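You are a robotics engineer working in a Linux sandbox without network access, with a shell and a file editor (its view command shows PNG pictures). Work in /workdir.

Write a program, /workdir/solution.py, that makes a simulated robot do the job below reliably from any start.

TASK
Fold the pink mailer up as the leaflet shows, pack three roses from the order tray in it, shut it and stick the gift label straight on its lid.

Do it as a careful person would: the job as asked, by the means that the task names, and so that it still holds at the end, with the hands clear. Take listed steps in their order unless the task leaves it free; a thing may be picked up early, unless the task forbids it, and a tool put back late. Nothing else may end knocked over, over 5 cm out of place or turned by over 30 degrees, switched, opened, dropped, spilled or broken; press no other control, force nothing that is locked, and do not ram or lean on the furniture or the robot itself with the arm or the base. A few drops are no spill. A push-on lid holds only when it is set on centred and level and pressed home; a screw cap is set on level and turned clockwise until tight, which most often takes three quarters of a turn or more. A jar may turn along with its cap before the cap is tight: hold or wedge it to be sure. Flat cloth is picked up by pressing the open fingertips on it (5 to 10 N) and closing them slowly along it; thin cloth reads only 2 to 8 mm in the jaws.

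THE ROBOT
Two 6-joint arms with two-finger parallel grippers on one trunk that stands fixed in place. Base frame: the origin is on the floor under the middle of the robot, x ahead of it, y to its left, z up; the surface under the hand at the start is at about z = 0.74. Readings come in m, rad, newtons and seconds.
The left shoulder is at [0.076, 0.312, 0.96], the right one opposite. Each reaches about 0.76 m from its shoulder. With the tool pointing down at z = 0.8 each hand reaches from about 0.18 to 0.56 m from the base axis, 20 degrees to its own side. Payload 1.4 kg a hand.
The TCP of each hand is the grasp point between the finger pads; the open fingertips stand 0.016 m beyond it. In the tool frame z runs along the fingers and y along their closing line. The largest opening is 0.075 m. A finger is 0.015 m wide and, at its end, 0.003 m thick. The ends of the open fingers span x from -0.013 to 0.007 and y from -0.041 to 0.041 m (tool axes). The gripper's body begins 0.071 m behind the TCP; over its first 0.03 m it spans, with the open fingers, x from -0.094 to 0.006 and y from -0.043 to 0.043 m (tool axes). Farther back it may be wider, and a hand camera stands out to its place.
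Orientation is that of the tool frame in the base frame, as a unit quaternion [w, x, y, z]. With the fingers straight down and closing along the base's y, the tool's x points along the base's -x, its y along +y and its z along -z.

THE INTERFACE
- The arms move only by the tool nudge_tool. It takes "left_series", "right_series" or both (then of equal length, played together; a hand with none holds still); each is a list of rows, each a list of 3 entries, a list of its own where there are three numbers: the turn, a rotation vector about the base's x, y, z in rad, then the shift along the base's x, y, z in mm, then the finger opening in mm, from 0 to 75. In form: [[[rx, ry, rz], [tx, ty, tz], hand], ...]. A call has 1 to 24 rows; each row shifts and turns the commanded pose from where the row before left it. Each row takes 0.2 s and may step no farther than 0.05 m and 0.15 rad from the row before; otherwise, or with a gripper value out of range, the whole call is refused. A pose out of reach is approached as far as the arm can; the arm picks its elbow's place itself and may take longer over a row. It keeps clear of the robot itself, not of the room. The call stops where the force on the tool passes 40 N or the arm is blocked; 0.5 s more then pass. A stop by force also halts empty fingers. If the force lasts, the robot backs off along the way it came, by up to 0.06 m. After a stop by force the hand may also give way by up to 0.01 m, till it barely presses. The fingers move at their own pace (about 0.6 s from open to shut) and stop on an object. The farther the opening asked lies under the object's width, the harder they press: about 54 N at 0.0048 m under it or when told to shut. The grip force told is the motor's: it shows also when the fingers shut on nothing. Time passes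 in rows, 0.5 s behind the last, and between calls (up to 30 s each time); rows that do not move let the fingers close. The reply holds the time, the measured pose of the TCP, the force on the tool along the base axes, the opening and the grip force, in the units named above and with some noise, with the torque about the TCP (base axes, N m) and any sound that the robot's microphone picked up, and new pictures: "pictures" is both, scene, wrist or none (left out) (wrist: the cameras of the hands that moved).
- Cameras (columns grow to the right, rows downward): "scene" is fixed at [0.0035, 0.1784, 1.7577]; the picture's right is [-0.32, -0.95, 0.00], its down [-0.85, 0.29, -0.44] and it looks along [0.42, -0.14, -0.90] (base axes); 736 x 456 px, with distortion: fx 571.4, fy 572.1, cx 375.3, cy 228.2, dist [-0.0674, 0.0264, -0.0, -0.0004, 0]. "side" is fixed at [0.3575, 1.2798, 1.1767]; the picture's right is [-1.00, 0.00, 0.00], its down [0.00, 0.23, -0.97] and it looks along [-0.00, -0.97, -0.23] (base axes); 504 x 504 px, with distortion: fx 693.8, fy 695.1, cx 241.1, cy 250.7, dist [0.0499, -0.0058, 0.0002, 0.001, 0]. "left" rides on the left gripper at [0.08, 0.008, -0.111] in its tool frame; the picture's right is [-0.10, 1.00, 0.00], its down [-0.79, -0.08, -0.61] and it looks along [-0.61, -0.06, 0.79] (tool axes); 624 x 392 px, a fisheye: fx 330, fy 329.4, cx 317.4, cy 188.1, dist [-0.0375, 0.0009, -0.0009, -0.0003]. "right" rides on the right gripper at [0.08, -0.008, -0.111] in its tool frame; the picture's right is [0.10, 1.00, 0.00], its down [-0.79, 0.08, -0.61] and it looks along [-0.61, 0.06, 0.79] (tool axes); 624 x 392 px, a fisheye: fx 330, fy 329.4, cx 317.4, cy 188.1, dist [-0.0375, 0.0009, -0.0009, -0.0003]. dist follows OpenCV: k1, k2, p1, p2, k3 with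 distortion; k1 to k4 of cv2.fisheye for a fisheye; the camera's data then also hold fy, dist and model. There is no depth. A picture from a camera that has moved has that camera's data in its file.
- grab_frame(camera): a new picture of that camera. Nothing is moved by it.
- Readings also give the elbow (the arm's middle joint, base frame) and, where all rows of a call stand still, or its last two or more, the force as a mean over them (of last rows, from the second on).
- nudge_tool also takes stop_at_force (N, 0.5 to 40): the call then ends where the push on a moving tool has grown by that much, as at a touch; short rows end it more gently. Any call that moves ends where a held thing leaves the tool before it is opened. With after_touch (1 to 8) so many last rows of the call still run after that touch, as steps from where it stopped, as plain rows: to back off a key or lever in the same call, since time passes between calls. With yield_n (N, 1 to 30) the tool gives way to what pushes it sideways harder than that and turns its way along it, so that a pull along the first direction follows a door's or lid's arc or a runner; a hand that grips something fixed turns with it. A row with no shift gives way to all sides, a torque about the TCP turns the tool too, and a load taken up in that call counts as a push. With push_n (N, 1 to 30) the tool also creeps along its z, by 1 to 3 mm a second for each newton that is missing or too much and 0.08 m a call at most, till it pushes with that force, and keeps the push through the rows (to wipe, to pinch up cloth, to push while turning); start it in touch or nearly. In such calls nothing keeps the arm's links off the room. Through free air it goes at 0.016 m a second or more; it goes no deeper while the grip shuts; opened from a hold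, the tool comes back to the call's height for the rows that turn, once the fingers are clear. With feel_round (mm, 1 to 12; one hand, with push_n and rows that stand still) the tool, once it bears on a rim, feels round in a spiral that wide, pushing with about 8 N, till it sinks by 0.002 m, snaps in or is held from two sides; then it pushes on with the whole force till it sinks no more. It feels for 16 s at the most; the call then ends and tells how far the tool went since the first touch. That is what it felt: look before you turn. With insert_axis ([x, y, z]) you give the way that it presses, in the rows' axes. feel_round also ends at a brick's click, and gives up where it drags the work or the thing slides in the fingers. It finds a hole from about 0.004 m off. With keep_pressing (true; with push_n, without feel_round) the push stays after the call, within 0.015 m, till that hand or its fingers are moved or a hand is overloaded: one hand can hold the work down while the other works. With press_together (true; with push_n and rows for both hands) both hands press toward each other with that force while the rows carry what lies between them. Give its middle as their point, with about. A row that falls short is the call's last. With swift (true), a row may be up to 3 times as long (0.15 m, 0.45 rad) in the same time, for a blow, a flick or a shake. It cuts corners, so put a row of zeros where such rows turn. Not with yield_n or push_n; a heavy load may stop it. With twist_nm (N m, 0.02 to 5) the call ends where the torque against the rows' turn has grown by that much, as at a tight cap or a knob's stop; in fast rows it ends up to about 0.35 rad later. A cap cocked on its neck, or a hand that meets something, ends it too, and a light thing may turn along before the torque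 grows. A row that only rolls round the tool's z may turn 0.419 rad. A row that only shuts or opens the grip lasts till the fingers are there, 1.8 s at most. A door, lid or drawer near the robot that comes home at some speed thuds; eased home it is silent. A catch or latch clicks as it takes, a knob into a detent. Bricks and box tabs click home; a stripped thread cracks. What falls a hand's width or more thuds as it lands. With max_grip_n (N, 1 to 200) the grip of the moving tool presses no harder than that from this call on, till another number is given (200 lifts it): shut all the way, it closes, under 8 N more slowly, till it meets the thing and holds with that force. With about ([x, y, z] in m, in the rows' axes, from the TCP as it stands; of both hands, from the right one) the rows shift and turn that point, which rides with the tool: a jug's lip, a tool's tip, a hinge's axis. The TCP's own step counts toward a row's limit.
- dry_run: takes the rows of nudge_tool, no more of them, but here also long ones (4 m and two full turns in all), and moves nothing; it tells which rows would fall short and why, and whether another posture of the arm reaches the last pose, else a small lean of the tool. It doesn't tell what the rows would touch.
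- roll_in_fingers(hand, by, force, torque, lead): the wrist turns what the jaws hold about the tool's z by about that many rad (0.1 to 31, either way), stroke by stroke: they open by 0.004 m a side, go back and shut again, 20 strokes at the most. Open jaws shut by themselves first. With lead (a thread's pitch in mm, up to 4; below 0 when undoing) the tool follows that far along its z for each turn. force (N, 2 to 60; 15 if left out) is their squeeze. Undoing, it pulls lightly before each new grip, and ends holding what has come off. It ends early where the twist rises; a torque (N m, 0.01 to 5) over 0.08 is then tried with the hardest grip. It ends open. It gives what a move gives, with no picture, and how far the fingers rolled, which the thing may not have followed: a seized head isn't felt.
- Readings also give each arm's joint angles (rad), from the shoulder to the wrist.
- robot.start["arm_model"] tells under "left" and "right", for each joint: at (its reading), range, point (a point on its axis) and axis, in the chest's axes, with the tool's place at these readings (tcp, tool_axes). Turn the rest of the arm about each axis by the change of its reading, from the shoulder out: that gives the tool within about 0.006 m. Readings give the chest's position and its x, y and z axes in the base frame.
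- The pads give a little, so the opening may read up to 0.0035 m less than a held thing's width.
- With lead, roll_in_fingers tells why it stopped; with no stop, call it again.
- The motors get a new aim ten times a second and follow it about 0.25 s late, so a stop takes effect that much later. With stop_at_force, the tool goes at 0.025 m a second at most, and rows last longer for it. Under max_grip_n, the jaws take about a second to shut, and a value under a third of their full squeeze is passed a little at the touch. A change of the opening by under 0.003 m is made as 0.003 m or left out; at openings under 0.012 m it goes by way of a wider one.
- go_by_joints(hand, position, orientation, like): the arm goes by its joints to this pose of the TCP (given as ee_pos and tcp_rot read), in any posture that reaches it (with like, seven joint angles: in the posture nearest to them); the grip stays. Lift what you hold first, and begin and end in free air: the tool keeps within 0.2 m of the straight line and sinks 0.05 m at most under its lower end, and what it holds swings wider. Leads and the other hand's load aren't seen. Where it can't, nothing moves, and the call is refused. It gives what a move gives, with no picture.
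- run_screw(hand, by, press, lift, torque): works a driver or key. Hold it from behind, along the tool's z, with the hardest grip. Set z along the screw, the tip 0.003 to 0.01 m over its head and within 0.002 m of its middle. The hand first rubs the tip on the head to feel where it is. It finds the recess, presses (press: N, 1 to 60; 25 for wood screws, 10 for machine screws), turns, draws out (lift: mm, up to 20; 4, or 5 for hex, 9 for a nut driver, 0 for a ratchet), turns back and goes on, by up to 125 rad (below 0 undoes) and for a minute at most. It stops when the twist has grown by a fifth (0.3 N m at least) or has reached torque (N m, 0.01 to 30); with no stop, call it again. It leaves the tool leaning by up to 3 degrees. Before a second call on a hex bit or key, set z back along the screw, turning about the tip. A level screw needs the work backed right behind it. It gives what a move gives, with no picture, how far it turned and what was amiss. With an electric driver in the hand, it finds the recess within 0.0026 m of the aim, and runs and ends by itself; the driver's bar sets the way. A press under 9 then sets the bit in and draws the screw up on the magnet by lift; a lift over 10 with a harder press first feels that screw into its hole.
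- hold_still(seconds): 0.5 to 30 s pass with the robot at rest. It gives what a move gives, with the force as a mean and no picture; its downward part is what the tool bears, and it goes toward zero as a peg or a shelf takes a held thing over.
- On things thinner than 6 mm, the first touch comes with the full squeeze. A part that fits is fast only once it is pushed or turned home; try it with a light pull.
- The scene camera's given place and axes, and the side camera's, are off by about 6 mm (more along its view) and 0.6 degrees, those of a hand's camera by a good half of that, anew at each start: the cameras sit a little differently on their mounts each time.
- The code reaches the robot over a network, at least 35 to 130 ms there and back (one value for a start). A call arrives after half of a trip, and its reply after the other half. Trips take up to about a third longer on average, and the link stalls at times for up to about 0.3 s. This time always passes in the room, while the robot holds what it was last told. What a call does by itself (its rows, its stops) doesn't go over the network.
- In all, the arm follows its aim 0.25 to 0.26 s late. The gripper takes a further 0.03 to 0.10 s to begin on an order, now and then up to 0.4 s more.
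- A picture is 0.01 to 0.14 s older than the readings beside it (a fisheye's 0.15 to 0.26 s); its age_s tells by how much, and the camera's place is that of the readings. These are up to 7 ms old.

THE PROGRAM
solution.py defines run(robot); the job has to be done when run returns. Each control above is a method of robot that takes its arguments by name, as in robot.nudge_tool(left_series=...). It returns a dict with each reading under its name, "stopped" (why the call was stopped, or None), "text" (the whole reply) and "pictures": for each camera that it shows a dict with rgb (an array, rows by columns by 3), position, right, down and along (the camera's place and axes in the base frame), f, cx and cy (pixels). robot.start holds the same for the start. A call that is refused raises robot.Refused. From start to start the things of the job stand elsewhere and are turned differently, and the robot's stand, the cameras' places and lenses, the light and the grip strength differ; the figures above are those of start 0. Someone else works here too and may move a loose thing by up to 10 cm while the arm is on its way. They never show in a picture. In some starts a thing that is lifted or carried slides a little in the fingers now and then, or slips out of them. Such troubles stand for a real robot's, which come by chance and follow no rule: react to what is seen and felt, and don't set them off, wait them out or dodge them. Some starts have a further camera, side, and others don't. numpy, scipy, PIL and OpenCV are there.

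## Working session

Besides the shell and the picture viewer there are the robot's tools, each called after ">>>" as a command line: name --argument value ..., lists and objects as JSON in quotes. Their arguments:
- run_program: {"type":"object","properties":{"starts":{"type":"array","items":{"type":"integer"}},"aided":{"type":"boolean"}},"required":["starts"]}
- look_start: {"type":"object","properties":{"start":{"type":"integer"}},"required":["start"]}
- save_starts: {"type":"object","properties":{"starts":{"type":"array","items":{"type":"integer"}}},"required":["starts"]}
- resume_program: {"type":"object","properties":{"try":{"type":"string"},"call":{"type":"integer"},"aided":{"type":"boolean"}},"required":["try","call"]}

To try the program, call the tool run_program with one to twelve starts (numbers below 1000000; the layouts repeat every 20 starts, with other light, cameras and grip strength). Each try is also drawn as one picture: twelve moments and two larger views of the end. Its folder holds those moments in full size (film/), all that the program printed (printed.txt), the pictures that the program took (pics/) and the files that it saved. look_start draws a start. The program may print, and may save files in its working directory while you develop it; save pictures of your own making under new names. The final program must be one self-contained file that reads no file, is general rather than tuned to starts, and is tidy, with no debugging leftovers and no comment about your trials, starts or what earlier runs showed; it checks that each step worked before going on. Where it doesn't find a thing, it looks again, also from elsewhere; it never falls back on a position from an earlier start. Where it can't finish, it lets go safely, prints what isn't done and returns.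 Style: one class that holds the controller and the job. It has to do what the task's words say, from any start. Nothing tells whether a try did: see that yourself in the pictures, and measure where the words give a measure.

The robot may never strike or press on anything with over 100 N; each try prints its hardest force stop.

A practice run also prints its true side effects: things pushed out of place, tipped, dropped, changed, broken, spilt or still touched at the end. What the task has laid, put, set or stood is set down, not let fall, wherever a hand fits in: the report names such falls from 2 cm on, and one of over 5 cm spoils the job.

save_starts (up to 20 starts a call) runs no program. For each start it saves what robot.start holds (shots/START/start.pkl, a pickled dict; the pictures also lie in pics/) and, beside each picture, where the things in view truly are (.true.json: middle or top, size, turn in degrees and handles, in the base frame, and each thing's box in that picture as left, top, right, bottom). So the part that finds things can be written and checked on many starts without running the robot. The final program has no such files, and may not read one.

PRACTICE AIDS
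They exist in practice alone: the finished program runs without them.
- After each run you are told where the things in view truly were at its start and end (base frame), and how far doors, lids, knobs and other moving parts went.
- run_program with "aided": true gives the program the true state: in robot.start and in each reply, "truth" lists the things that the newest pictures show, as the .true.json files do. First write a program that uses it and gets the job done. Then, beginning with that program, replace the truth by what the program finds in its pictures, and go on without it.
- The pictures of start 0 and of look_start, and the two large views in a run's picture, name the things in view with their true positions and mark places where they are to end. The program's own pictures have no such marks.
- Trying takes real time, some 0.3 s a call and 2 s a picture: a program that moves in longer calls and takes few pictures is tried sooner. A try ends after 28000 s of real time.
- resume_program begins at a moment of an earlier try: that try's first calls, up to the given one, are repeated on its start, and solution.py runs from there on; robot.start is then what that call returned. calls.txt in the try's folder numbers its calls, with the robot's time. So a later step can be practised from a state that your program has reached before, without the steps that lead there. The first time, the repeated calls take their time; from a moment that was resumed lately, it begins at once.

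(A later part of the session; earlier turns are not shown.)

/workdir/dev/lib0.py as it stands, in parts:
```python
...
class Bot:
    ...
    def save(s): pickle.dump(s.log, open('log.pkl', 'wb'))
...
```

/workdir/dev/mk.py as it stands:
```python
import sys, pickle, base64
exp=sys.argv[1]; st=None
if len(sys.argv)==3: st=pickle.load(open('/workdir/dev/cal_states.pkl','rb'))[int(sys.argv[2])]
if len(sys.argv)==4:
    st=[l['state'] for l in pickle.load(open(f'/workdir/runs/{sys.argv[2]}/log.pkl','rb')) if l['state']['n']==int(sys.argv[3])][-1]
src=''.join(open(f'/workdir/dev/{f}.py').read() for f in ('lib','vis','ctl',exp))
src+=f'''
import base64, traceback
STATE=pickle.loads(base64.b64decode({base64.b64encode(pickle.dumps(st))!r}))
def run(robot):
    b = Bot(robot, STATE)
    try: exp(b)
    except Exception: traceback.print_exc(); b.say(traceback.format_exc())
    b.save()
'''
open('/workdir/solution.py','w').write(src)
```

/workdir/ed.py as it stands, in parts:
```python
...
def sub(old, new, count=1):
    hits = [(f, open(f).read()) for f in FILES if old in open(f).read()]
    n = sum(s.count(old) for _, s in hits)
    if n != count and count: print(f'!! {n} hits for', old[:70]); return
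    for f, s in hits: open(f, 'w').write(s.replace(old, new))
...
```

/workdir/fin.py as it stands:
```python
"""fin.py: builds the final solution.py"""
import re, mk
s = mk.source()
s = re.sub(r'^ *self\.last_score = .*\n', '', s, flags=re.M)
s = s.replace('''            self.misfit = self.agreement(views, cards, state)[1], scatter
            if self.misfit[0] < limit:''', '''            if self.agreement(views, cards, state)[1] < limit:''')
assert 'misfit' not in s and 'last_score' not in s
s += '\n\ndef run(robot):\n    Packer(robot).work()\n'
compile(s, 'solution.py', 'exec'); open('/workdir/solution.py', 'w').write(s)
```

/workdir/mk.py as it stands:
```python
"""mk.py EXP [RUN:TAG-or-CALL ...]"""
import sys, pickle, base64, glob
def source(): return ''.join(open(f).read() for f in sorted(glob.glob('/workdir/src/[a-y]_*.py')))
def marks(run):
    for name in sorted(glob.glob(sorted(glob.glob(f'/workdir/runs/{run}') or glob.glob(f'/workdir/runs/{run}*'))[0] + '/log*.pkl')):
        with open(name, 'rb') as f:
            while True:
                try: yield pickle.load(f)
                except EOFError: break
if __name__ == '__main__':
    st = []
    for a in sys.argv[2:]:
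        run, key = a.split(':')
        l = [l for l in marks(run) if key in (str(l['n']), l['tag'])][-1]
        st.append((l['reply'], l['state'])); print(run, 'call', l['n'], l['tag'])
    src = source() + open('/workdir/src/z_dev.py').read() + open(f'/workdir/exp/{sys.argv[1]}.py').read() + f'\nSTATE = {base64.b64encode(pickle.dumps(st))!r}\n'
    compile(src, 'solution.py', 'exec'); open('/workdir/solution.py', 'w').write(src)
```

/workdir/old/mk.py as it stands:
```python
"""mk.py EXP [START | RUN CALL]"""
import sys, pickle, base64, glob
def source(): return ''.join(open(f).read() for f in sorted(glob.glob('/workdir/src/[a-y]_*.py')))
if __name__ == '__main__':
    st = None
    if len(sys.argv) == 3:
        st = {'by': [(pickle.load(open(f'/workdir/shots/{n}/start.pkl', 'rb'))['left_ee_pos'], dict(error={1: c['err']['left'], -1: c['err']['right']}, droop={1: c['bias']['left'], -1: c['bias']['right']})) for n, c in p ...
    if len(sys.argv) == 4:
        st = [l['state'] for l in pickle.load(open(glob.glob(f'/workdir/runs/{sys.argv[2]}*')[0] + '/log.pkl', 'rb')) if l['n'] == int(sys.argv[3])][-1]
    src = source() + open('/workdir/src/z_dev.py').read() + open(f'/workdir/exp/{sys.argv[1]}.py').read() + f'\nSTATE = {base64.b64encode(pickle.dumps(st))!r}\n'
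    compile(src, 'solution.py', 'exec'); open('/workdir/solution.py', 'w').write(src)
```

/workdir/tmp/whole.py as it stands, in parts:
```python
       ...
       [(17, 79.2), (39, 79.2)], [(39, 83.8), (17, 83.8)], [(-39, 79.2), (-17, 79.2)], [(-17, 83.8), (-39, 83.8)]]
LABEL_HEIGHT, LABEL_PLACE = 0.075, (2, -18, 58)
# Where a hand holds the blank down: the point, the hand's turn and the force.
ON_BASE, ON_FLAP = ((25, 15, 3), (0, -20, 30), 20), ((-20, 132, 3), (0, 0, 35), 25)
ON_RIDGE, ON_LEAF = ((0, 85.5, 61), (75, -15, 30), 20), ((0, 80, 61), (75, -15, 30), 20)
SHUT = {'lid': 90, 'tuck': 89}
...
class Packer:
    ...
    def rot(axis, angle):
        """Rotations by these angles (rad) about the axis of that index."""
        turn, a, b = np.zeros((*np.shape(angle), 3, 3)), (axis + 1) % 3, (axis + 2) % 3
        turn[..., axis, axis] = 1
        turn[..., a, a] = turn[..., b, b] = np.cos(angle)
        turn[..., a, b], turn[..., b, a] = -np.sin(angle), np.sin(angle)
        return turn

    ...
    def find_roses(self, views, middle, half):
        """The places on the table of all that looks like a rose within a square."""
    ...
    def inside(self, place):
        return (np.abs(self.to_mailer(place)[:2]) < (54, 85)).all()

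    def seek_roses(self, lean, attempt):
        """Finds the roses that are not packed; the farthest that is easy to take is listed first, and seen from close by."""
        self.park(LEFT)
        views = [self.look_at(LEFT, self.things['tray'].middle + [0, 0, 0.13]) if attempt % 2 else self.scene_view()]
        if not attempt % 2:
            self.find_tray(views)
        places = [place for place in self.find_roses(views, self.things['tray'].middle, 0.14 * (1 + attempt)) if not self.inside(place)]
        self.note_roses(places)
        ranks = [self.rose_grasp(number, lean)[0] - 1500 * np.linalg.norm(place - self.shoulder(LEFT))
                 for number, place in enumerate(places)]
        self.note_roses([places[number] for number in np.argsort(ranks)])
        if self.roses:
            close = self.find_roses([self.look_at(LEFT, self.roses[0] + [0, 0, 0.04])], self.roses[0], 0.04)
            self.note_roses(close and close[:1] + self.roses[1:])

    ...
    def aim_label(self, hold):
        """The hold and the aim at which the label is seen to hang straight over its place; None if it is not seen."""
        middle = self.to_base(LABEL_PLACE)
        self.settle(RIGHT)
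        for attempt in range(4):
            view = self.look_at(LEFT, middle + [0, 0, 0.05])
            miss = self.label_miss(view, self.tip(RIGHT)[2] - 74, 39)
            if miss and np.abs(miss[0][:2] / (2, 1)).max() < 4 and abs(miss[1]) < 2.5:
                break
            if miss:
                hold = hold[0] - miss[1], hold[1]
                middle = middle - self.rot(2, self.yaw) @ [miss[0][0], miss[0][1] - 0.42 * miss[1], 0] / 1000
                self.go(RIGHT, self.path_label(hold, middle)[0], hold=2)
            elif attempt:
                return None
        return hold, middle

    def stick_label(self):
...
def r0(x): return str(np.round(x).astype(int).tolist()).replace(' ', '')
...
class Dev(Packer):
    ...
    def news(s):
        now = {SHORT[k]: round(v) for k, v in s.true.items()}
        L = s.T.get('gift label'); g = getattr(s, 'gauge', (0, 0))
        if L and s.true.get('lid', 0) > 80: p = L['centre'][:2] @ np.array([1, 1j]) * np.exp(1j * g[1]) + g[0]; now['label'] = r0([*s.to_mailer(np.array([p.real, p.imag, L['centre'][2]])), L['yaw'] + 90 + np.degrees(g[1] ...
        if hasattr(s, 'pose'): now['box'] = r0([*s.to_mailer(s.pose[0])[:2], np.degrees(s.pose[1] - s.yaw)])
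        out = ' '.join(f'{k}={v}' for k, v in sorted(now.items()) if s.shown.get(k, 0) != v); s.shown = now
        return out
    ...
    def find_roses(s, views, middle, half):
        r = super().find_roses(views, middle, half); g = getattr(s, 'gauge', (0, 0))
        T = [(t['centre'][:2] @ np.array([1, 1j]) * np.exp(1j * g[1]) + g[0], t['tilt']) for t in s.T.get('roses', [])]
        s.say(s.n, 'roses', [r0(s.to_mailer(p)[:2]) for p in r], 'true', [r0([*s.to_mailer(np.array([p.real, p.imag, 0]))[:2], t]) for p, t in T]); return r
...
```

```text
truly, at the end (base frame, m): pink mailer middle [0.431, -0.014, 0.741], turned -93.0 degrees; rose middle [0.441, -0.013, 0.768], turned -94.0 degrees; pink mailer inside top [0.435, -0.015, 0.743], turned -93.0 degrees; rose middle [0.427, -0.058, 0.768], turned 6.0 degrees; rose middle [0.405, 0.027, 0.768], turned -51.0 degrees; gift label middle [0.423, -0.031, 0.798], turned -91.0 degrees; label feeder middle [0.455, -0.491, 0.777], turned -81.0 degrees; order tray middle [0.471, 0.239, 0.746], turned -148.0 degrees
truly, parts that move: pink mailer right outer wall turns from 90 (shut) to 0 (open) degrees: 0 at the start, -0.1 to 90.4 on the way, 89.6 at the end; pink mailer front wall turns from 90 (shut) to 0 (open) degrees: -0 at the start, -0 to 91.3 on the way, 89.2 at the end; pink mailer back wall turns from 90 (shut) to 0 (open) degrees: -0 at the start, -0 to 161.9 on the way, 91.2 at the end; pink mailer right front ear turns from 90 (shut) to 0 (open) degrees: -0 at the start, -0 to 167.1 on the way, 89.5 at the end; pink mailer right wall top turns from 90 (shut) to 0 (open) degrees: -0 at the start, -0 to 98.8 on the way, 80.8 at the end; pink mailer right back ear turns from 90 (shut) to 0 (open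) degrees: 0 at the start, -76.6 to 143.5 on the way, 89.5 at the end; pink mailer right inner wall turns from 90 (shut) to 0 (open) degrees: -0 at the start, -0 to 109.7 on the way, 98.4 at the end; pink mailer left outer wall turns from 90 (shut) to 0 (open) degrees: 0 at the start, -0.9 to 90.4 on the way, 89.5 at the end

start 127: the program ran to its end; ended at 1446 s after 715 calls; force stops 0; side effects: none; picture: runs/101_start127/film.png
truly, at the start (base frame, m): pink mailer middle [0.29, -0.092, 0.741], turned -101.0 degrees; rose middle [0.49, 0.16, 0.769], turned 74.0 degrees; pink mailer inside top [0.294, -0.093, 0.743], turned -101.0 degrees; rose middle [0.45, 0.095, 0.769], turned 144.0 degrees; rose middle [0.441, 0.218, 0.769], turned 4.0 degrees; gift label middle [0.433, -0.478, 0.815], turned -96.0 degrees; pink mailer right back ear middle [0.349, -0.214, 0.741], turned to 0.0 degrees (shut 90.0, open 0.0); pink mailer right lid wing middle [0.433, -0.219, 0.741], turned to 0.0 degrees (shut 90.0, open 0.0); pink mailer right outer wall middle [0.268, -0.207, 0.741], turned to 0.0 degrees (shut 90.0, open 0.0); pink mailer right wall top middle [0.262, -0.238, 0.741], turned to -0.0 degrees (shut 90.0, open 0.0); pink mailer right inner wall middle [0.256, -0.269, 0.741], turned to -0.0 degrees (shut 90.0, open 0.0); pink mailer back wall middle [0.371, -0.107, 0.741], turned to -0.0 degrees (shut 90.0, open 0.0); pink mailer lid middle [0.45, -0.123, 0.741], turned to -0.0 degrees (shut 90.0, open 0.0); pink mailer tuck flap middle [0.526, -0.137, 0.741], turned to -0.0 degrees (shut 90.0, open 0.0); pink mailer right front ear middle [0.19, -0.183, 0.741], turned to -0.0 degrees (shut 90.0, open 0.0); pink mailer front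 wall middle [0.209, -0.077, 0.741], turned to -0.0 degrees (shut 90.0, open 0.0)
truly, at the end (base frame, m): pink mailer middle [0.439, -0.094, 0.741], turned -81.0 degrees; rose middle [0.468, -0.084, 0.768], turned -93.0 degrees; pink mailer inside top [0.443, -0.093, 0.743], turned -81.0 degrees; rose middle [0.447, -0.13, 0.768], turned 11.0 degrees; rose middle [0.425, -0.049, 0.768], turned -70.0 degrees; gift label middle [0.438, -0.11, 0.798], turned -80.0 degrees; label feeder middle [0.479, -0.483, 0.777], turned -96.0 degrees; pink mailer right wall top middle [0.453, -0.178, 0.799], turned to 80.0 degrees (shut 90.0, open 0.0); pink mailer right outer wall middle [0.453, -0.181, 0.77], turned to 89.6 degrees (shut 90.0, open 0.0); pink mailer right inner wall middle [0.452, -0.174, 0.772], turned to 99.2 degrees (shut 90.0, open 0.0); pink mailer right lid wing middle [0.452, -0.167, 0.776], turned to 97.4 degrees (shut 90.0, open 0.0); pink mailer right back ear middle [0.482, -0.173, 0.768], turned to 89.5 degrees (shut 90.0, open 0.0); pink mailer front wall middle [0.385, -0.103, 0.77], turned to 89.4 degrees (shut 90.0, open 0.0); pink mailer tuck flap middle [0.388, -0.102, 0.769], turned to 88.1 degrees (shut 90.0, open 0.0); order tray middle [0.473, 0.157, 0.746], turned -173.0 degrees
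truly, parts that move: pink mailer right back ear turns from 90 (shut) to 0 (open) degrees: 0 at the start, -72.8 to 144.5 on the way, 89.5 at the end; pink mailer right lid wing turns from 90 (shut) to 0 (open) degrees: 0 at the start, 0 to 172 on the way, 97.4 at the end; pink mailer right outer wall turns from 90 (shut) to 0 (open) degrees: 0 at the start, -0.1 to 90.4 on the way, 89.6 at the end; pink mailer right wall top turns from 90 (shut) to 0 (open) degrees: -0 at the start, -0 to 98.2 on the way, 80 at the end; pink mailer right inner wall turns from 90 (shut) to 0 (open) degrees: -0 at the start, -0 to 110.9 on the way, 99.2 at the end; pink mailer back wall turns from 90 (shut) to 0 (open) degrees: -0 at the start, -0 to 160.8 on the way, 91.1 at the end; pink mailer lid turns from 90 (shut) to 0 (open) degrees: -0 at the start, -24.3 to 91.5 on the way, 91.5 at the end; pink mailer tuck flap turns from 90 (shut) to 0 (open) degrees: -0 at the start, -0 to 117.2 on the way, 88.1 at the end
```

```bash
cd /workdir; cat runs/101_start*/printed.txt | wc -c; cat > tmp/m4.py <<'E'
from PIL import Image, ImageDraw
import glob,os,re
out=Image.new('RGB',(1600,960))
for i,d in enumerate(sorted(glob.glob('runs/101_start*'))):
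    fs=sorted(glob.glob(d+'/pics/*.png'))
    seq=''.join(os.path.basename(f).split('_')[1][:2].replace('si','').replace('sc','s').replace('le','l').replace('ri','r') for f in fs)
    nums=[int(os.path.basename(f).split('_')[0]) for f in fs if 'side' not in f]
    att=[(nums[m.start()+1],nums[m.start()+4]-nums[m.start()+3]) for m in re.finditer('ssl',seq) if nums[m.start()]>200]
    print(d[-3:],att,seq[-8:],nums[-6:])
    a=Image.open([f for f in fs if 'left' in f][-1]).convert('RGB').crop((190,0,440,200)).resize((400,320),Image.LANCZOS)
    ImageDraw.Draw(a).text((5,5),d[-3:],fill=(255,255,0))
    out.paste(a,((i%4)*400,(i//4)*320))
out.save('tmp/a.png')
E
python3 tmp/m4.py
```

```text
0
111 [(419, 11), (445, 10), (471, 10)] slrsrlll [688, 689, 692, 700, 704, 732]
112 [(408, 11), (434, 11), (460, 10)] rslrsrll [667, 669, 670, 673, 683, 710]
113 [(396, 11), (422, 11), (448, 9)] slrsrlll [663, 664, 667, 676, 680, 708]
114 [(417, 11), (443, 9), (468, 10)] rslrsrll [673, 675, 676, 679, 688, 716]
115 [(413, 11), (438, 4), (457, 11), (484, 9)] rslrsrll [740, 742, 743, 746, 756, 784]
117 [(373, 13), (400, 11), (426, 10)] slrsrlll [633, 634, 637, 645, 649, 677]
118 [(400, 11), (425, 12), (452, 10)] rslrsrll [660, 662, 663, 666, 675, 702]
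119 [(413, 11), (438, 11), (465, 10)] slrsrlll [683, 684, 687, 696, 700, 728]
120 [(431, 4), (450, 11), (476, 10), (502, 9)] rslrsrll [706, 708, 709, 712, 721, 749]
122 [(414, 12), (441, 10), (467, 9)] slrsrlll [704, 705, 708, 718, 722, 751]
123 [(402, 11), (427, 10), (453, 9)] slrsrlll [695, 696, 699, 708, 712, 740]
127 [(409, 8), (433, 12), (459, 10), (485, 9)] lrsrllll [710, 713, 721, 725, 729, 756]
```

View /workdir/tmp/a.png

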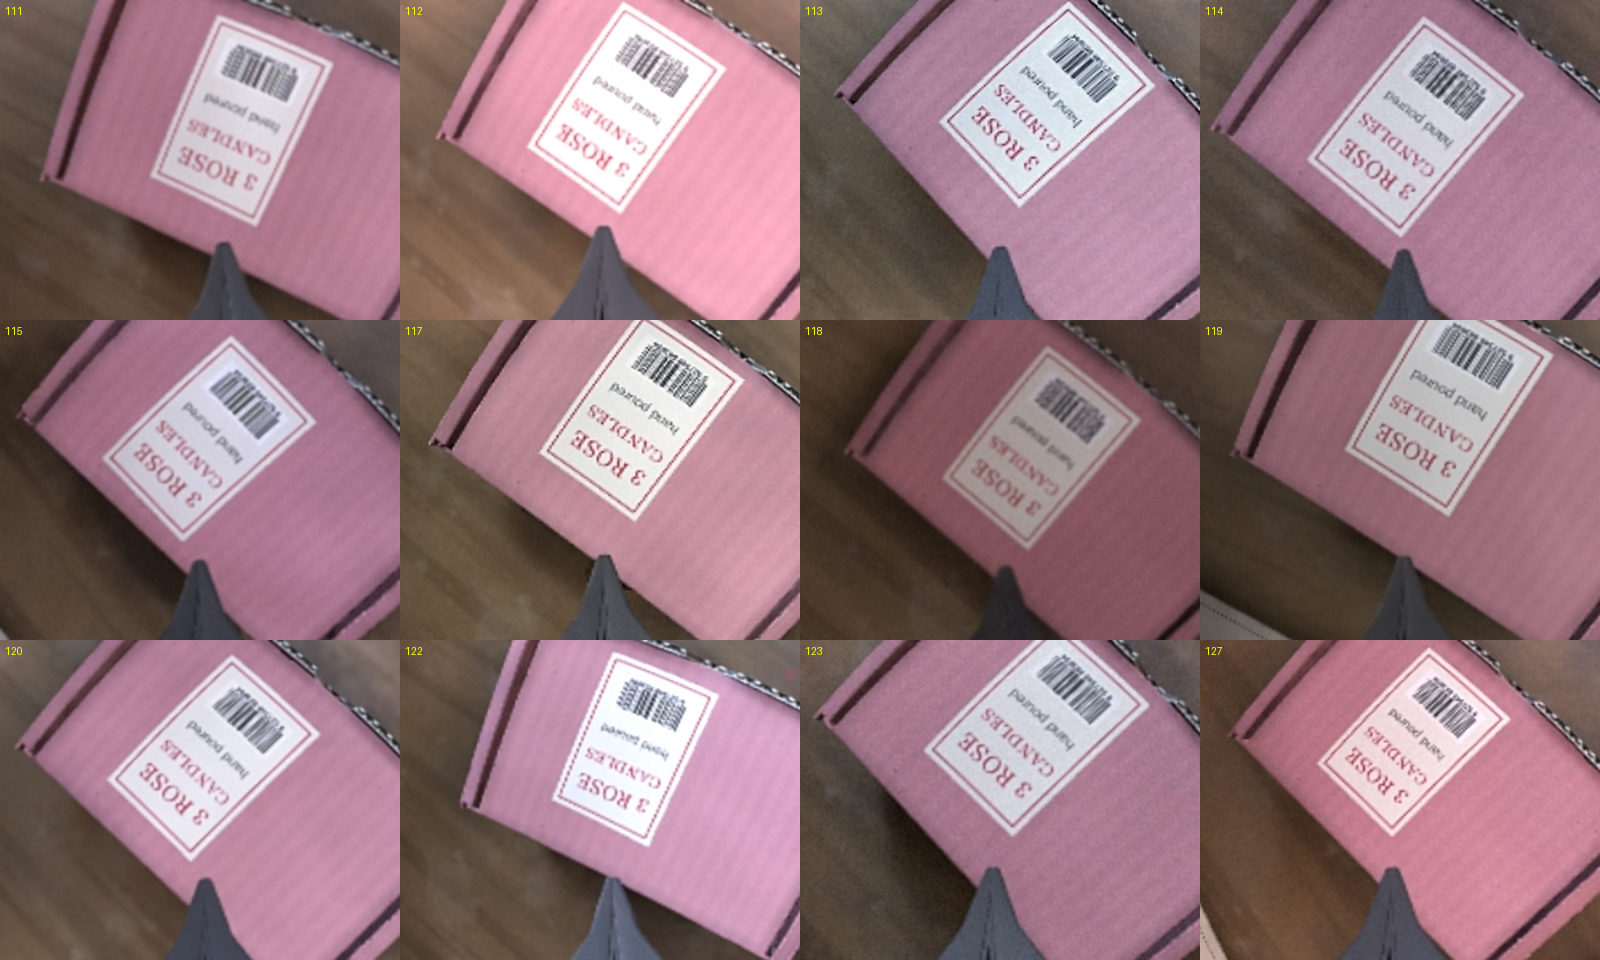

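```bash
cd /workdir; grep -n "def label_miss" -A7 solution.py; for d in runs/092_* runs/095_* runs/09[678]_*; do echo -n "${d#runs/} "; grep -E "label seen" $d/log.txt | sed -E 's/^[0-9]+ label seen //; s/array//; s/np.float64//; s/ +/ /g; s/(box|label)=[^ ]* ?//g' | tr '\n' '|' | cut -c1-260; echo; done; grep -E "stick_label r|take_label r|aim_label r|settle r" runs/095_start73/log.txt | tail -8 | cut -c1-150
```

```text
765:    def label_miss(self, view, rise=0, droop=0):
766-        """The label's shift (mm) and turn (degrees) from its place on the lid, or from hanging over that; None if unseen."""
767-        middle, slope = self.to_base(np.add(LABEL_PLACE, (0, 0, rise))), self.rot(2, self.yaw) @ self.rot(1, np.radians(droop))
768-        plan = self.from_above([view], middle[2] - TABLE, middle, (0.075, 0.075), 0.001, slope)
769-        score, place, turn = self.match(plan, self.label_cues('pale')[:3], np.arange(-35, 35, 0.5))
770-        return (self.to_mailer(place) - self.to_mailer(middle), np.degrees(turn)) if score > 0.08 else None
771-
772-    def survey(self, views):
092_start60 (([ -1.1, -20. , 60.5]), (-0.5)) 0.17 [5,-19,101,-2,48]|(([ 4., -22., 58.]), (-2.5)) 0.22 [3,-21,58,-2,3]|

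092_start61 (([ 9.8, -19. , 51.7]), (-1.0)) 0.22 [3,-18,107,0,34]|(([ 0., -17., 58.]), (-1.0)) 0.23 [0,-17,58,0,3]|

092_start63 (([ 7.4, -19. , 53.6]), (-1.0)) 0.23 [2,-18,104,0,34]|(([ -1., -18., 58.]), (0.5)) 0.23 [-2,-19,58,0,3]|

092_start64 (([ 7.4, -15. , 53.6]), (0.5)) 0.2 [4,-14,105,0,34]|(([ 2., -15., 58.]), (0.0)) 0.22 [1,-15,58,-1,3]|

092_start65 (([ 8.2, -20. , 53. ]), (0.5)) 0.21 [6,-19,103,0,39]|(([ 3., -22., 58.]), (-1.0)) 0.23 [3,-22,58,0,3]|

092_start66 
092_start67 
092_start68 (([ 8.2, -18. , 53. ]), (-1.0)) 0.21 [3,-18,106,0,34]|(([ 2., -19., 58.]), (0.5)) 0.22 [1,-19,58,0,3]|

092_start69 
092_start70 
092_start76 
092_start77 
095_start62 
095_start71 (([ 5.9, -19. , 54.9]), (-1.0)) 0.19 [1,-18,107,0,34]|(([ 0., -19., 58.]), (-4.0)) 0.2 [0,-20,58,-4,3]|

095_start72 (([ 5.1, -20. , 55.5]), (0.5)) 0.2 [4,-19,112,-1,39]|(([ -1., -22., 58.]), (-1.0)) 0.23 [-1,-22,58,-1,3]|

095_start73 (([ 12.1, -24. , 49.8]), (-1.0)) 0.2 [9,-21,104,0,35]|(([ 1.2, -13. , 58.6]), (2.0)) 0.22 [-2,-14,105,2,34]|(([ 1.2, -20. , 58.6]), (0.5)) 0.21 [-2,-20,106,-1,34]|(([ -3., -20., 58.]), (-1.0)) 0.22 [-4,-20,58,-1,3]|

095_start74 (([ 5.1, -24. , 55.5]), (0.5)) 0.21 [1,-22,103,1,35]|(([ -1.9, -16. , 61.1]), (-1.0)) 0.21 [-4,-16,98,0,35]|(([ -3., -16., 58.]), (-1.0)) 0.21 [-5,-16,58,0,3]|

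095_start75 (([ 2.8, -19. , 57.4]), (0.5)) 0.21 [1,-18,100,0,40]|(([ 1., -19., 58.]), (-1.0)) 0.22 [0,-18,58,0,3]|

095_start78 (([ 0.4, -16. , 59.3]), (0.5)) 0.22 [-3,-16,106,0,34]|(([ 0., -19., 58.]), (-1.0)) 0.23 [0,-20,58,0,3]|

095_start79 (([ 2.8, -21. , 57.4]), (0.5)) 0.18 [4,-20,99,0,40]|(([ 5., -22., 58.]), (0.0)) 0.23 [4,-21,58,0,3]|

095_start86 (([ 5.9, -15. , 54.9]), (2.0)) 0.21 [3,-14,107,2,38]|(([ 0., -16., 58.]), (2.0)) 0.23 [0,-16,58,2,3]|

095_start87 (([ 9.8, -17. , 51.7]), (0.5)) 0.21 [5,-16,108,1,34]|(([ 2., -19., 58.]), (1.5000000000000002)) 0.22 [0,-17,58,3,3]|

095_start89 (([ 4.3, -20. , 56.1]), (0.5)) 0.22 [3,-19,103,0,39]|(([ 2., -22., 58.]), (-1.0)) 0.22 [2,-22,58,0,3]|

095_start97 (([ 4.3, -19. , 56.1]), (0.5)) 0.2 [3,-19,107,1,38]|(([ 2., -22., 58.]), (-1.0)) 0.2 [2,-22,58,0,3]|

096_start62 
097_start62 
098_start76 
538 settle r [57,-24,195] d=[0,1,-1] F=[-6,0,-1] g=59.6 
677 settle r [97,-278,74] d=[-1,1,-2] F=[1,0,2] g=24.5 bw=90 label=[124,-294,76,-26,0]
678 take_label r [99,-279,83] d=[0,1,2] F=[1,-1,-1] g=0.4 label=[124,-294,81,-27,0]
679 take_label r [111,-285,155] d=[1,0,0] F=[-1,1,-2] g=0.4 box=[-2,1,0] bw=89 l=92 label=[133,-299,140,-27,34]
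684 aim_label r [-28,-12,120] d=[0,0,0] F=[1,-1,-2] g=0.4 bw=89 label=[-2,-13,105,1,35]
688 aim_label r [-27,-17,122] d=[1,0,2] F=[2,-1,-3] g=0.4 bw=91 label=[-2,-20,106,0,34]
692 stick_label r [-33,-18,70] d=[1,-1,1] F=[-1,-1,3] g=0.4 label=[-3,-20,68,-1,7]
697 stick_label r [-77,-17,77] d=[0,-1,1] F=[1,-1,2] g=12.4 label=[-4,-20,60,-1,5]
```

```bash
cd /workdir; cat > tmp/m3.py <<'E'
from PIL import Image, ImageDraw
import glob,os
out=Image.new('RGB',(1600,753))
for r,(s,n0) in enumerate(((115,438),(120,431),(127,409))):
    fs=[f for f in sorted(glob.glob(f'runs/101_start{s}/pics/*left.png')) if int(os.path.basename(f)[:3])>n0]
    for c,k in enumerate((0,1,4,5)):
        a=Image.open(fs[k]).convert('RGB').resize((400,251))
        ImageDraw.Draw(a).text((5,5),f'{s} {os.path.basename(fs[k])}',fill=(255,255,0))
        out.paste(a,(c*400,r*251))
out.save('tmp/a.png')
import cv2,numpy as np
for d in ('101_start122','099_start116'):
    last=None
    for f in sorted(glob.glob(f'runs/{d}/pics/*scene.png')):
        h=cv2.cvtColor(cv2.imread(f),cv2.COLOR_BGR2HSV); m=np.uint8((abs(h[...,0].astype(int)-93)<10)&(h[...,1]>110)&(h[...,2]>40))
        m=cv2.morphologyEx(m,cv2.MORPH_OPEN,np.ones((3,3)))
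        n,l,st,_=cv2.connectedComponentsWithStats(m)
        if n<2: continue
        hull=cv2.convexHull(np.argwhere(l==1+np.argmax(st[1:,4]))[:,::-1].astype(np.int32)); M=cv2.moments(hull)
        c=(round(M['m10']/M['m00'],1),round(M['m01']/M['m00'],1),int(M['m00']))
        if last is None or abs(c[0]-last[0])+abs(c[1]-last[1])>1: print(os.path.basename(f)[:3],c,end='; '); last=c
    print()
E
python3 tmp/m3.py
```

```text
000 (319.3, 220.6, 3730); 150 (341.4, 199.5, 516); 180 (299.2, 238.5, 767); 202 (299.9, 237.3, 874); 215 (300.7, 236.1, 984); 229 (301.6, 235.8, 1073); 242 (301.0, 232.8, 1145); 255 (313.1, 225.5, 2969); 265 (312.5, 224.3, 3058); 335 (337.0, 191.2, 188); 405 (337.9, 191.9, 187); 412 (336.6, 205.3, 781); 414 (316.3, 219.5, 3723); 439 (327.2, 203.0, 1419); 441 (316.1, 219.4, 3693); 465 (326.9, 203.8, 1518); 467 (316.1, 219.5, 3711); 490 (326.6, 204.1, 1561); 501 (330.1, 203.4, 1281); 511 (316.4, 220.1, 3681); 546 (326.6, 193.3, 681); 556 (314.9, 247.8, 439); 584 (325.4, 193.0, 673); 617 (320.7, 194.0, 726); 624 (316.2, 219.9, 3702); 634 (311.5, 229.5, 2520); 659 (316.2, 219.9, 3714); 668 (311.6, 229.8, 2487); 683 (316.2, 219.8, 3697); 699 (316.9, 219.2, 3625); 
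000 (340.3, 345.9, 4602); 148 (321.7, 323.3, 1173); 192 (330.4, 343.2, 3212); 227 (322.9, 325.9, 1504); 240 (323.0, 324.8, 1401); 252 (330.0, 313.7, 513); 265 (12.6, 312.5, 269); 275 (328.3, 366.7, 1202); 285 (12.4, 313.0, 272); 305 (340.5, 382.0, 376); 329 (337.6, 378.4, 577); 335 (337.9, 379.7, 482); 346 (339.1, 347.9, 4616); 534 (326.3, 323.0, 1223); 546 (326.3, 325.4, 1492); 568 (339.1, 347.9, 4624); 642 (340.1, 341.0, 3626); 651 (331.4, 354.8, 2942); 677 (340.4, 340.0, 3463); 693 (329.0, 333.8, 2576); 
```

View /workdir/tmp/a.png

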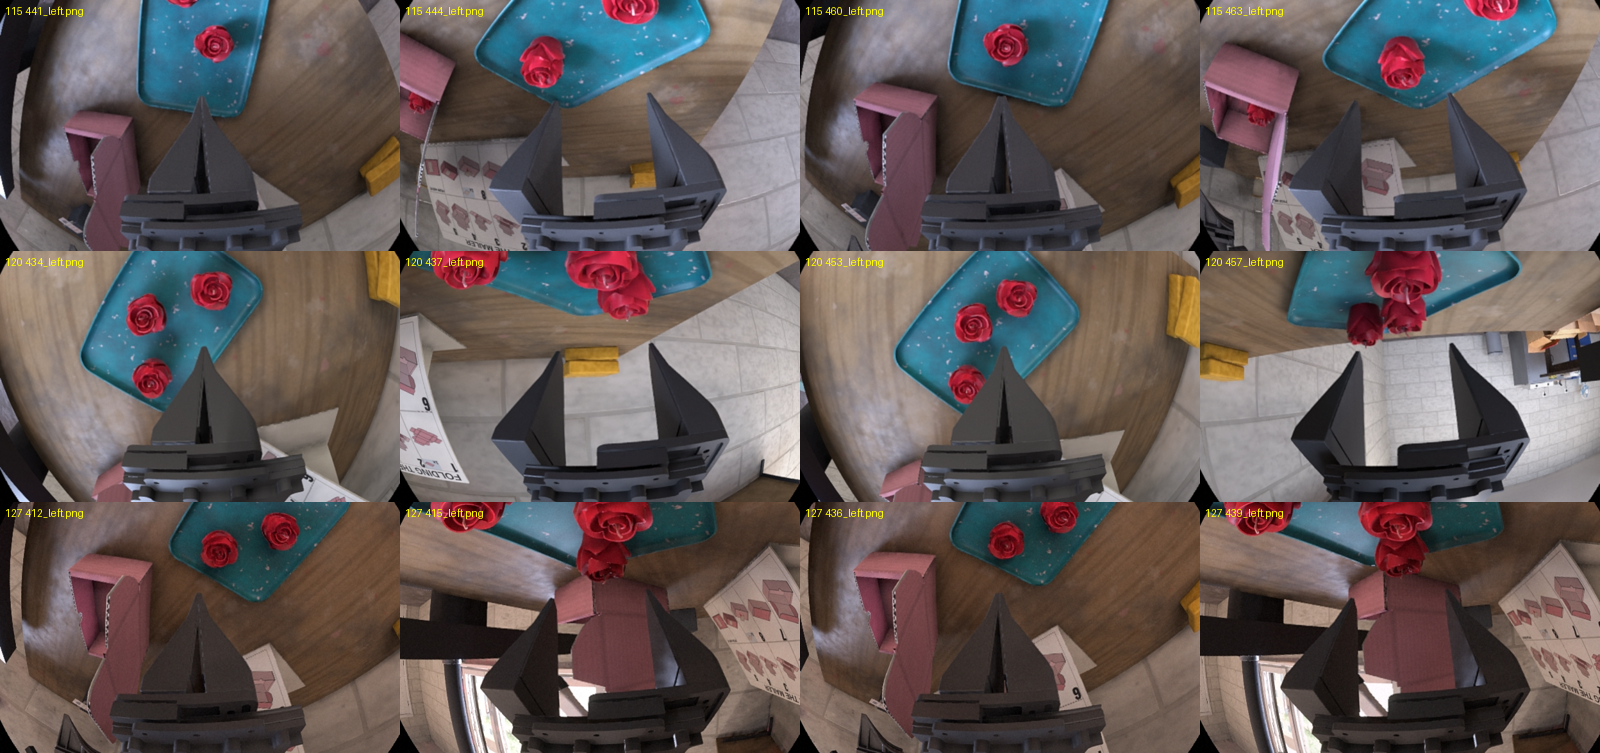

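```bash
cd /workdir; cat > tmp/e.py <<'E'
from ed import *
sub('''            if miss and np.abs(miss[0][:2] / (2, 1)).max() < 4 and abs(miss[1]) < 2.5:
                break
            if miss:
                hold = hold[0] - miss[1], hold[1]
                middle = middle - self.rot(2, self.yaw) @ [miss[0][0], miss[0][1] - 0.42 * miss[1], 0] / 1000
''','''            if miss:
                (along, across, _), turn = miss
                along -= np.clip(along, *LABEL_SAG)
                if abs(along) < 3 and abs(across) < 4 and abs(turn) < 2.5:
                    break
                hold = hold[0] - turn, hold[1]
                middle = middle - self.rot(2, self.yaw) @ [along, across - 0.42 * turn, 0] / 1000
''')
sub('''LABEL_HEIGHT, LABEL_PLACE = 0.075, (2, -18, 58)
''','''LABEL_HEIGHT, LABEL_PLACE = 0.075, (2, -18, 58)
# How far (mm) a hanging label may seem shifted along itself merely by the way that it sags.
LABEL_SAG = (-1, 10)
''')
sub('''        places = [place for place in self.find_roses(views, self.things['tray'].middle, 0.14 * (1 + attempt)) if not self.inside(place)]
''','''        places = self.find_roses(views, self.things['tray'].middle, 0.14 * (1 + attempt))
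        places = [place for place in places if not self.inside(place)]
''')
sub("        if hasattr(s, 'pose'): now['box'] =", "        if 'order tray' in s.T: now['TRAY'] = r0([*np.array(s.T['order tray']['centre'][:2]) * 1000, s.T['order tray']['yaw']])\n        if hasattr(s, 'pose'): now['box'] =")
E
PYTHONPATH=. python3 tmp/e.py; python3 mk.py y2 && T=200 python3 dry.py 12
```

```text
1,4] F=[0,1,0] g=2.5 
666 release l [31,22,108] d=[1,2,2] F=[0,1,0] g=2.5 
===== stick_label 670 1001.0000000000775
671 release l [27,42,193] d=[1,1,3] F=[0,1,0] g=22.5 
end t 1013.60000000008 cpu 38
```

>>> run_program --starts '[122,116,119]' --aided true

```text
start 122: the program ran to its end; ended at 1418 s after 716 calls; force stops 0; side effects: none; picture: runs/102_start122/film.png
truly, at the start (base frame, m): pink mailer middle [0.458, -0.218, 0.741], turned -107.0 degrees; rose middle [0.418, 0.192, 0.769], turned 40.0 degrees; pink mailer inside top [0.462, -0.22, 0.743], turned -107.0 degrees; rose middle [0.472, 0.139, 0.769], turned -30.0 degrees; rose middle [0.541, 0.172, 0.769], turned -100.0 degrees; gift label middle [0.563, -0.477, 0.815], turned -81.0 degrees; pink mailer right inner wall middle [0.405, -0.391, 0.741], turned to -0.0 degrees (shut 90.0, open 0.0); pink mailer right wall top middle [0.415, -0.361, 0.741], turned to -0.0 degrees (shut 90.0, open 0.0); pink mailer right outer wall middle [0.424, -0.33, 0.741], turned to 0.0 degrees (shut 90.0, open 0.0); pink mailer right front ear middle [0.349, -0.299, 0.741], turned to -0.0 degrees (shut 90.0, open 0.0); pink mailer right back ear middle [0.504, -0.346, 0.741], turned to 0.0 degrees (shut 90.0, open 0.0); order tray middle [0.476, 0.16, 0.746], turned 80.0 degrees; label feeder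 middle [0.608, -0.47, 0.777], turned -81.0 degrees; pink mailer right lid wing middle [0.586, -0.36, 0.741], turned to 0.0 degrees (shut 90.0, open 0.0); pink mailer front wall middle [0.379, -0.195, 0.741], turned to -0.0 degrees (shut 90.0, open 0.0)
truly, at the end (base frame, m): pink mailer middle [0.416, -0.073, 0.741], turned -73.0 degrees; rose middle [0.439, -0.063, 0.768], turned -101.0 degrees; pink mailer inside top [0.42, -0.072, 0.743], turned -73.0 degrees; rose middle [0.428, -0.116, 0.768], turned -92.0 degrees; rose middle [0.4, -0.033, 0.768], turned -31.0 degrees; gift label middle [0.423, -0.089, 0.798], turned -73.0 degrees; label feeder middle [0.608, -0.47, 0.777], turned -81.0 degrees; pink mailer right front ear middle [0.411, -0.164, 0.769], turned to 89.5 degrees (shut 90.0, open 0.0); pink mailer right wall top middle [0.44, -0.155, 0.799], turned to 80.2 degrees (shut 90.0, open 0.0); pink mailer right outer wall middle [0.441, -0.158, 0.77], turned to 89.6 degrees (shut 90.0, open 0.0); pink mailer right inner wall middle [0.439, -0.151, 0.772], turned to 99.0 degrees (shut 90.0, open 0.0); pink mailer right lid wing middle [0.438, -0.144, 0.776], turned to 97.1 degrees (shut 90.0, open 0.0); order tray middle [0.476, 0.16, 0.746], turned 80.0 degrees; pink mailer right back ear middle [0.469, -0.146, 0.768], turned to 89.5 degrees (shut 90.0, open 0.0)
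truly, parts that move: pink mailer right inner wall turns from 90 (shut) to 0 (open) degrees: -0 at the start, -0 to 111.3 on the way, 99 at the end; pink mailer right wall top turns from 90 (shut) to 0 (open) degrees: -0 at the start, -0 to 98.2 on the way, 80.2 at the end; pink mailer right outer wall turns from 90 (shut) to 0 (open) degrees: 0 at the start, -0.1 to 90.4 on the way, 89.6 at the end; pink mailer right front ear turns from 90 (shut) to 0 (open) degrees: -0 at the start, -0 to 172 on the way, 89.5 at the end; pink mailer right back ear turns from 90 (shut) to 0 (open) degrees: 0 at the start, -76.7 to 144.1 on the way, 89.5 at the end; pink mailer right lid wing turns from 90 (shut) to 0 (open) degrees: 0 at the start, -0.8 to 172 on the way, 97.1 at the end; pink mailer front wall turns from 90 (shut) to 0 (open) degrees: -0 at the start, -0 to 91.3 on the way, 89.3 at the end; pink mailer back wall turns from 90 (shut) to 0 (open) degrees: -0 at the start, -0 to 162 on the way, 91.1 at the end

start 116: the program ran to its end; ended at 1365 s after 680 calls; force stops 0; side effects: none; picture: runs/102_start116/film.png
truly, at the start (base frame, m): pink mailer middle [0.413, -0.046, 0.741], turned -71.0 degrees; rose middle [0.428, 0.258, 0.769], turned -50.0 degrees; pink mailer inside top [0.417, -0.045, 0.743], turned -71.0 degrees; rose middle [0.396, 0.327, 0.769], turned 20.0 degrees; rose middle [0.504, 0.265, 0.769], turned -120.0 degrees; gift label middle [0.519, -0.353, 0.815], turned -72.0 degrees; label feeder middle [0.562, -0.339, 0.777], turned -72.0 degrees; pink mailer right front ear middle [0.371, -0.175, 0.741], turned to -0.0 degrees (shut 90.0, open 0.0); pink mailer right inner wall middle [0.471, -0.217,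 0.741], turned to -0.0 degrees (shut 90.0, open 0.0); pink mailer right wall top middle [0.461, -0.187, 0.741], turned to -0.0 degrees (shut 90.0, open 0.0); order tray middle [0.439, 0.277, 0.746], turned 60.0 degrees; pink mailer right outer wall middle [0.451, -0.157, 0.741], turned to 0.0 degrees (shut 90.0, open 0.0); pink mailer front wall middle [0.335, -0.073, 0.741], turned to -0.0 degrees (shut 90.0, open 0.0)
truly, at the end (base frame, m): pink mailer middle [0.398, 0.027, 0.741], turned -74.0 degrees; rose middle [0.422, 0.039, 0.768], turned -113.0 degrees; pink mailer inside top [0.402, 0.028, 0.743], turned -74.0 degrees; rose middle [0.409, -0.013, 0.768], turned -81.0 degrees; rose middle [0.381, 0.066, 0.768], turned -57.0 degrees; gift label middle [0.404, 0.012, 0.798], turned -75.0 degrees; order tray middle [0.439, 0.277, 0.746], turned 60.0 degrees; label feeder middle [0.562, -0.339, 0.777], turned -72.0 degrees; pink mailer left wall top middle [0.374, 0.109, 0.799], turned to 82.4 degrees (shut 90.0, open 0.0); pink mailer left outer wall middle [0.373, 0.112, 0.77], turned to 89.6 degrees (shut 90.0, open 0.0); pink mailer left inner wall middle [0.375, 0.105, 0.771], turned to 96.8 degrees (shut 90.0, open 0.0); pink mailer left back ear middle [0.403, 0.117, 0.768], turned to 89.5 degrees (shut 90.0, open 0.0)
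truly, parts that move: pink mailer right front ear turns from 90 (shut) to 0 (open) degrees: -0 at the start, -0 to 167.7 on the way, 89.5 at the end; pink mailer right inner wall turns from 90 (shut) to 0 (open) degrees: -0 at the start, -0 to 110.3 on the way, 99.6 at the end; pink mailer right wall top turns from 90 (shut) to 0 (open) degrees: -0 at the start, -0 to 98.3 on the way, 79.5 at the end; pink mailer right outer wall turns from 90 (shut) to 0 (open) degrees: 0 at the start, -0.1 to 90.4 on the way, 89.6 at the end; pink mailer front wall turns from 90 (shut) to 0 (open) degrees: -0 at the start, -0 to 89.7 on the way, 89.4 at the end; pink mailer left inner wall turns from 90 (shut) to 0 (open) degrees: -0 at the start, -0 to 101.6 on the way, 96.8 at the end; pink mailer left lid wing turns from 90 (shut) to 0 (open) degrees: 0 at the start, 0 to 172 on the way, 97.1 at the end; pink mailer left back ear turns from 90 (shut) to 0 (open) degrees: 0 at the start, -73.2 to 143.6 on the way, 89.5 at the end

start 119: the program ran to its end; ended at 1373 s after 684 calls; force stops 0; side effects: none; picture: runs/102_start119/film.png
truly, at the start (base frame, m): pink mailer middle [0.29, -0.017, 0.741], turned -62.0 degrees; rose middle [0.492, 0.405, 0.769], turned -31.0 degrees; pink mailer inside top [0.293, -0.016, 0.743], turned -62.0 degrees; rose middle [0.51, 0.282, 0.769], turned -171.0 degrees; rose middle [0.458, 0.337, 0.769], turned -101.0 degrees; gift label middle [0.402, -0.279, 0.815], turned -98.0 degrees; pink mailer front wall middle [0.217, -0.056, 0.741], turned to -0.0 degrees (shut 90.0, open 0.0); pink mailer right front ear middle [0.269, -0.151, 0.741], turned to -0.0 degrees (shut 90.0, open 0.0); pink mailer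 right outer wall middle [0.345, -0.121, 0.741], turned to 0.0 degrees (shut 90.0, open 0.0); pink mailer right wall top middle [0.36, -0.149, 0.741], turned to -0.0 degrees (shut 90.0, open 0.0); pink mailer back wall middle [0.363, 0.021, 0.741], turned to -0.0 degrees (shut 90.0, open 0.0); pink mailer right back ear middle [0.412, -0.075, 0.741], turned to 0.0 degrees (shut 90.0, open 0.0); pink mailer right inner wall middle [0.375, -0.176, 0.741], turned to -0.0 degrees (shut 90.0, open 0.0); pink mailer left front ear middle [0.167, 0.04, 0.741], turned to -0.0 degrees (shut 90.0, open 0.0); pink mailer left outer wall middle [0.235, 0.086, 0.741], turned to 0.0 degrees (shut 90.0, open 0.0); pink mailer left wall top middle [0.22, 0.114, 0.741], turned to -0.0 degrees (shut 90.0, open 0.0)
truly, at the end (base frame, m): pink mailer middle [0.446, 0.071, 0.741], turned -93.0 degrees; rose middle [0.472, 0.07, 0.768], turned -119.0 degrees; pink mailer inside top [0.45, 0.071, 0.743], turned -93.0 degrees; rose middle [0.452, 0.027, 0.768], turned -176.0 degrees; rose middle [0.438, 0.118, 0.768], turned 180.0 degrees; gift label middle [0.444, 0.055, 0.798], turned -95.0 degrees; label feeder middle [0.447, -0.286, 0.777], turned -98.0 degrees; order tray middle [0.479, 0.34, 0.746], turned 9.0 degrees; pink mailer left wall top middle [0.451, 0.156, 0.799], turned to 81.8 degrees (shut 90.0, open 0.0); pink mailer left outer wall middle [0.451, 0.159, 0.77], turned to 89.6 degrees (shut 90.0, open 0.0); pink mailer left inner wall middle [0.451, 0.152, 0.771], turned to 97.4 degrees (shut 90.0, open 0.0); pink mailer left lid wing middle [0.451, 0.146, 0.775], turned to 95.8 degrees (shut 90.0, open 0.0); pink mailer left back ear middle [0.481, 0.154, 0.768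], turned to 89.5 degrees (shut 90.0, open 0.0)
truly, parts that move: pink mailer front wall turns from 90 (shut) to 0 (open) degrees: -0 at the start, -0 to 91.4 on the way, 89.4 at the end; pink mailer right front ear turns from 90 (shut) to 0 (open) degrees: -0 at the start, -0 to 167.1 on the way, 89.5 at the end; pink mailer right outer wall turns from 90 (shut) to 0 (open) degrees: 0 at the start, -0.1 to 90.4 on the way, 89.6 at the end; pink mailer right wall top turns from 90 (shut) to 0 (open) degrees: -0 at the start, -0 to 98.2 on the way, 82.5 at the end; pink mailer back wall turns from 90 (shut) to 0 (open) degrees: -0 at the start, -0 to 161.6 on the way, 91.1 at the end; pink mailer right back ear turns from 90 (shut) to 0 (open) degrees: 0 at the start, -75.4 to 148.2 on the way, 89.5 at the end; pink mailer right inner wall turns from 90 (shut) to 0 (open) degrees: -0 at the start, -0 to 106.2 on the way, 96.7 at the end; pink mailer left front ear turns from 90 (shut) to 0 (open) degrees: -0 at the start, -0 to 166.7 on the way, 89.5 at the end
```

```bash
cd /workdir; python3 fin.py; cp solution.py old/final_v3.py; ./sm 102 | cut -c1-300; for d in runs/102_*; do echo -n "${d#runs/} "; grep -E "label seen" $d/log.txt | sed -E 's/^[0-9]+ label seen //; s/array//; s/np.float64//; s/ +/ /g; s/(box|label)=[^ ]* ?//g' | tr '\n' '|' | cut -c1-260; echo; done; cat > tmp/m3.py <<'E'
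from PIL import Image, ImageDraw
import glob,os
out=Image.new('RGB',(1500,900))
fs=[f for f in sorted(glob.glob('runs/101_start122/pics/*scene.png')) if int(os.path.basename(f)[:3])<=414]
print([os.path.basename(f)[:3] for f in fs])
pick=[fs[0]]+[f for f in fs if int(os.path.basename(f)[:3])>=255][:14]
for i,f in enumerate(pick):
    a=Image.open(f).convert('RGB').crop((260,120,500,360)).resize((300,300))
    ImageDraw.Draw(a).text((5,5),os.path.basename(f),fill=(255,255,0))
    out.paste(a,(i%5*300,i//5*300))
out.save('tmp/a.png')
E
python3 tmp/m3.py
```

```text
102_start116 push_tox3 clicks ['279', '349'] thuds [] hard places [] end t 1364.8 cpu 118
102_start119 clicks ['250', '331'] thuds [] hard places ['[4272,428]', '[4641,272]'] end t 1373.0 cpu 119
102_start122 push_tox2 pry_earx2 take_side_wallx2 clicks ['283', '361'] thuds [] hard places ['[3262,585]'] end t 1417.5 cpu 120
102_start116 (([ 7.4, -18. , 53.6]), (-1.0)) 0.22 [3,-16,108,0,34]|(([ -1., -17., 58.]), (-1.0)) 0.23 [0,-17,58,-1,3]|

102_start119 (([ 8.2, -18. , 53. ]), (-2.0)) 0.2 [2,-15,112,-2,34]|(([ 0., -17., 58.]), (-2.5)) 0.23 fw=89 [-2,-16,58,-2,3]|

102_start122 (([ 9.8, -19. , 51.7]), (0.5)) 0.21 [6,-19,108,0,33]|(([ 0., -18., 58.]), (0.5)) 0.22 [1,-19,58,0,3]|

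['000', '003', '128', '150', '169', '180', '191', '202', '215', '229', '242', '255', '265', '275', '287', '296', '318', '324', '335', '345', '355', '366', '389', '395', '405', '412', '414']
```

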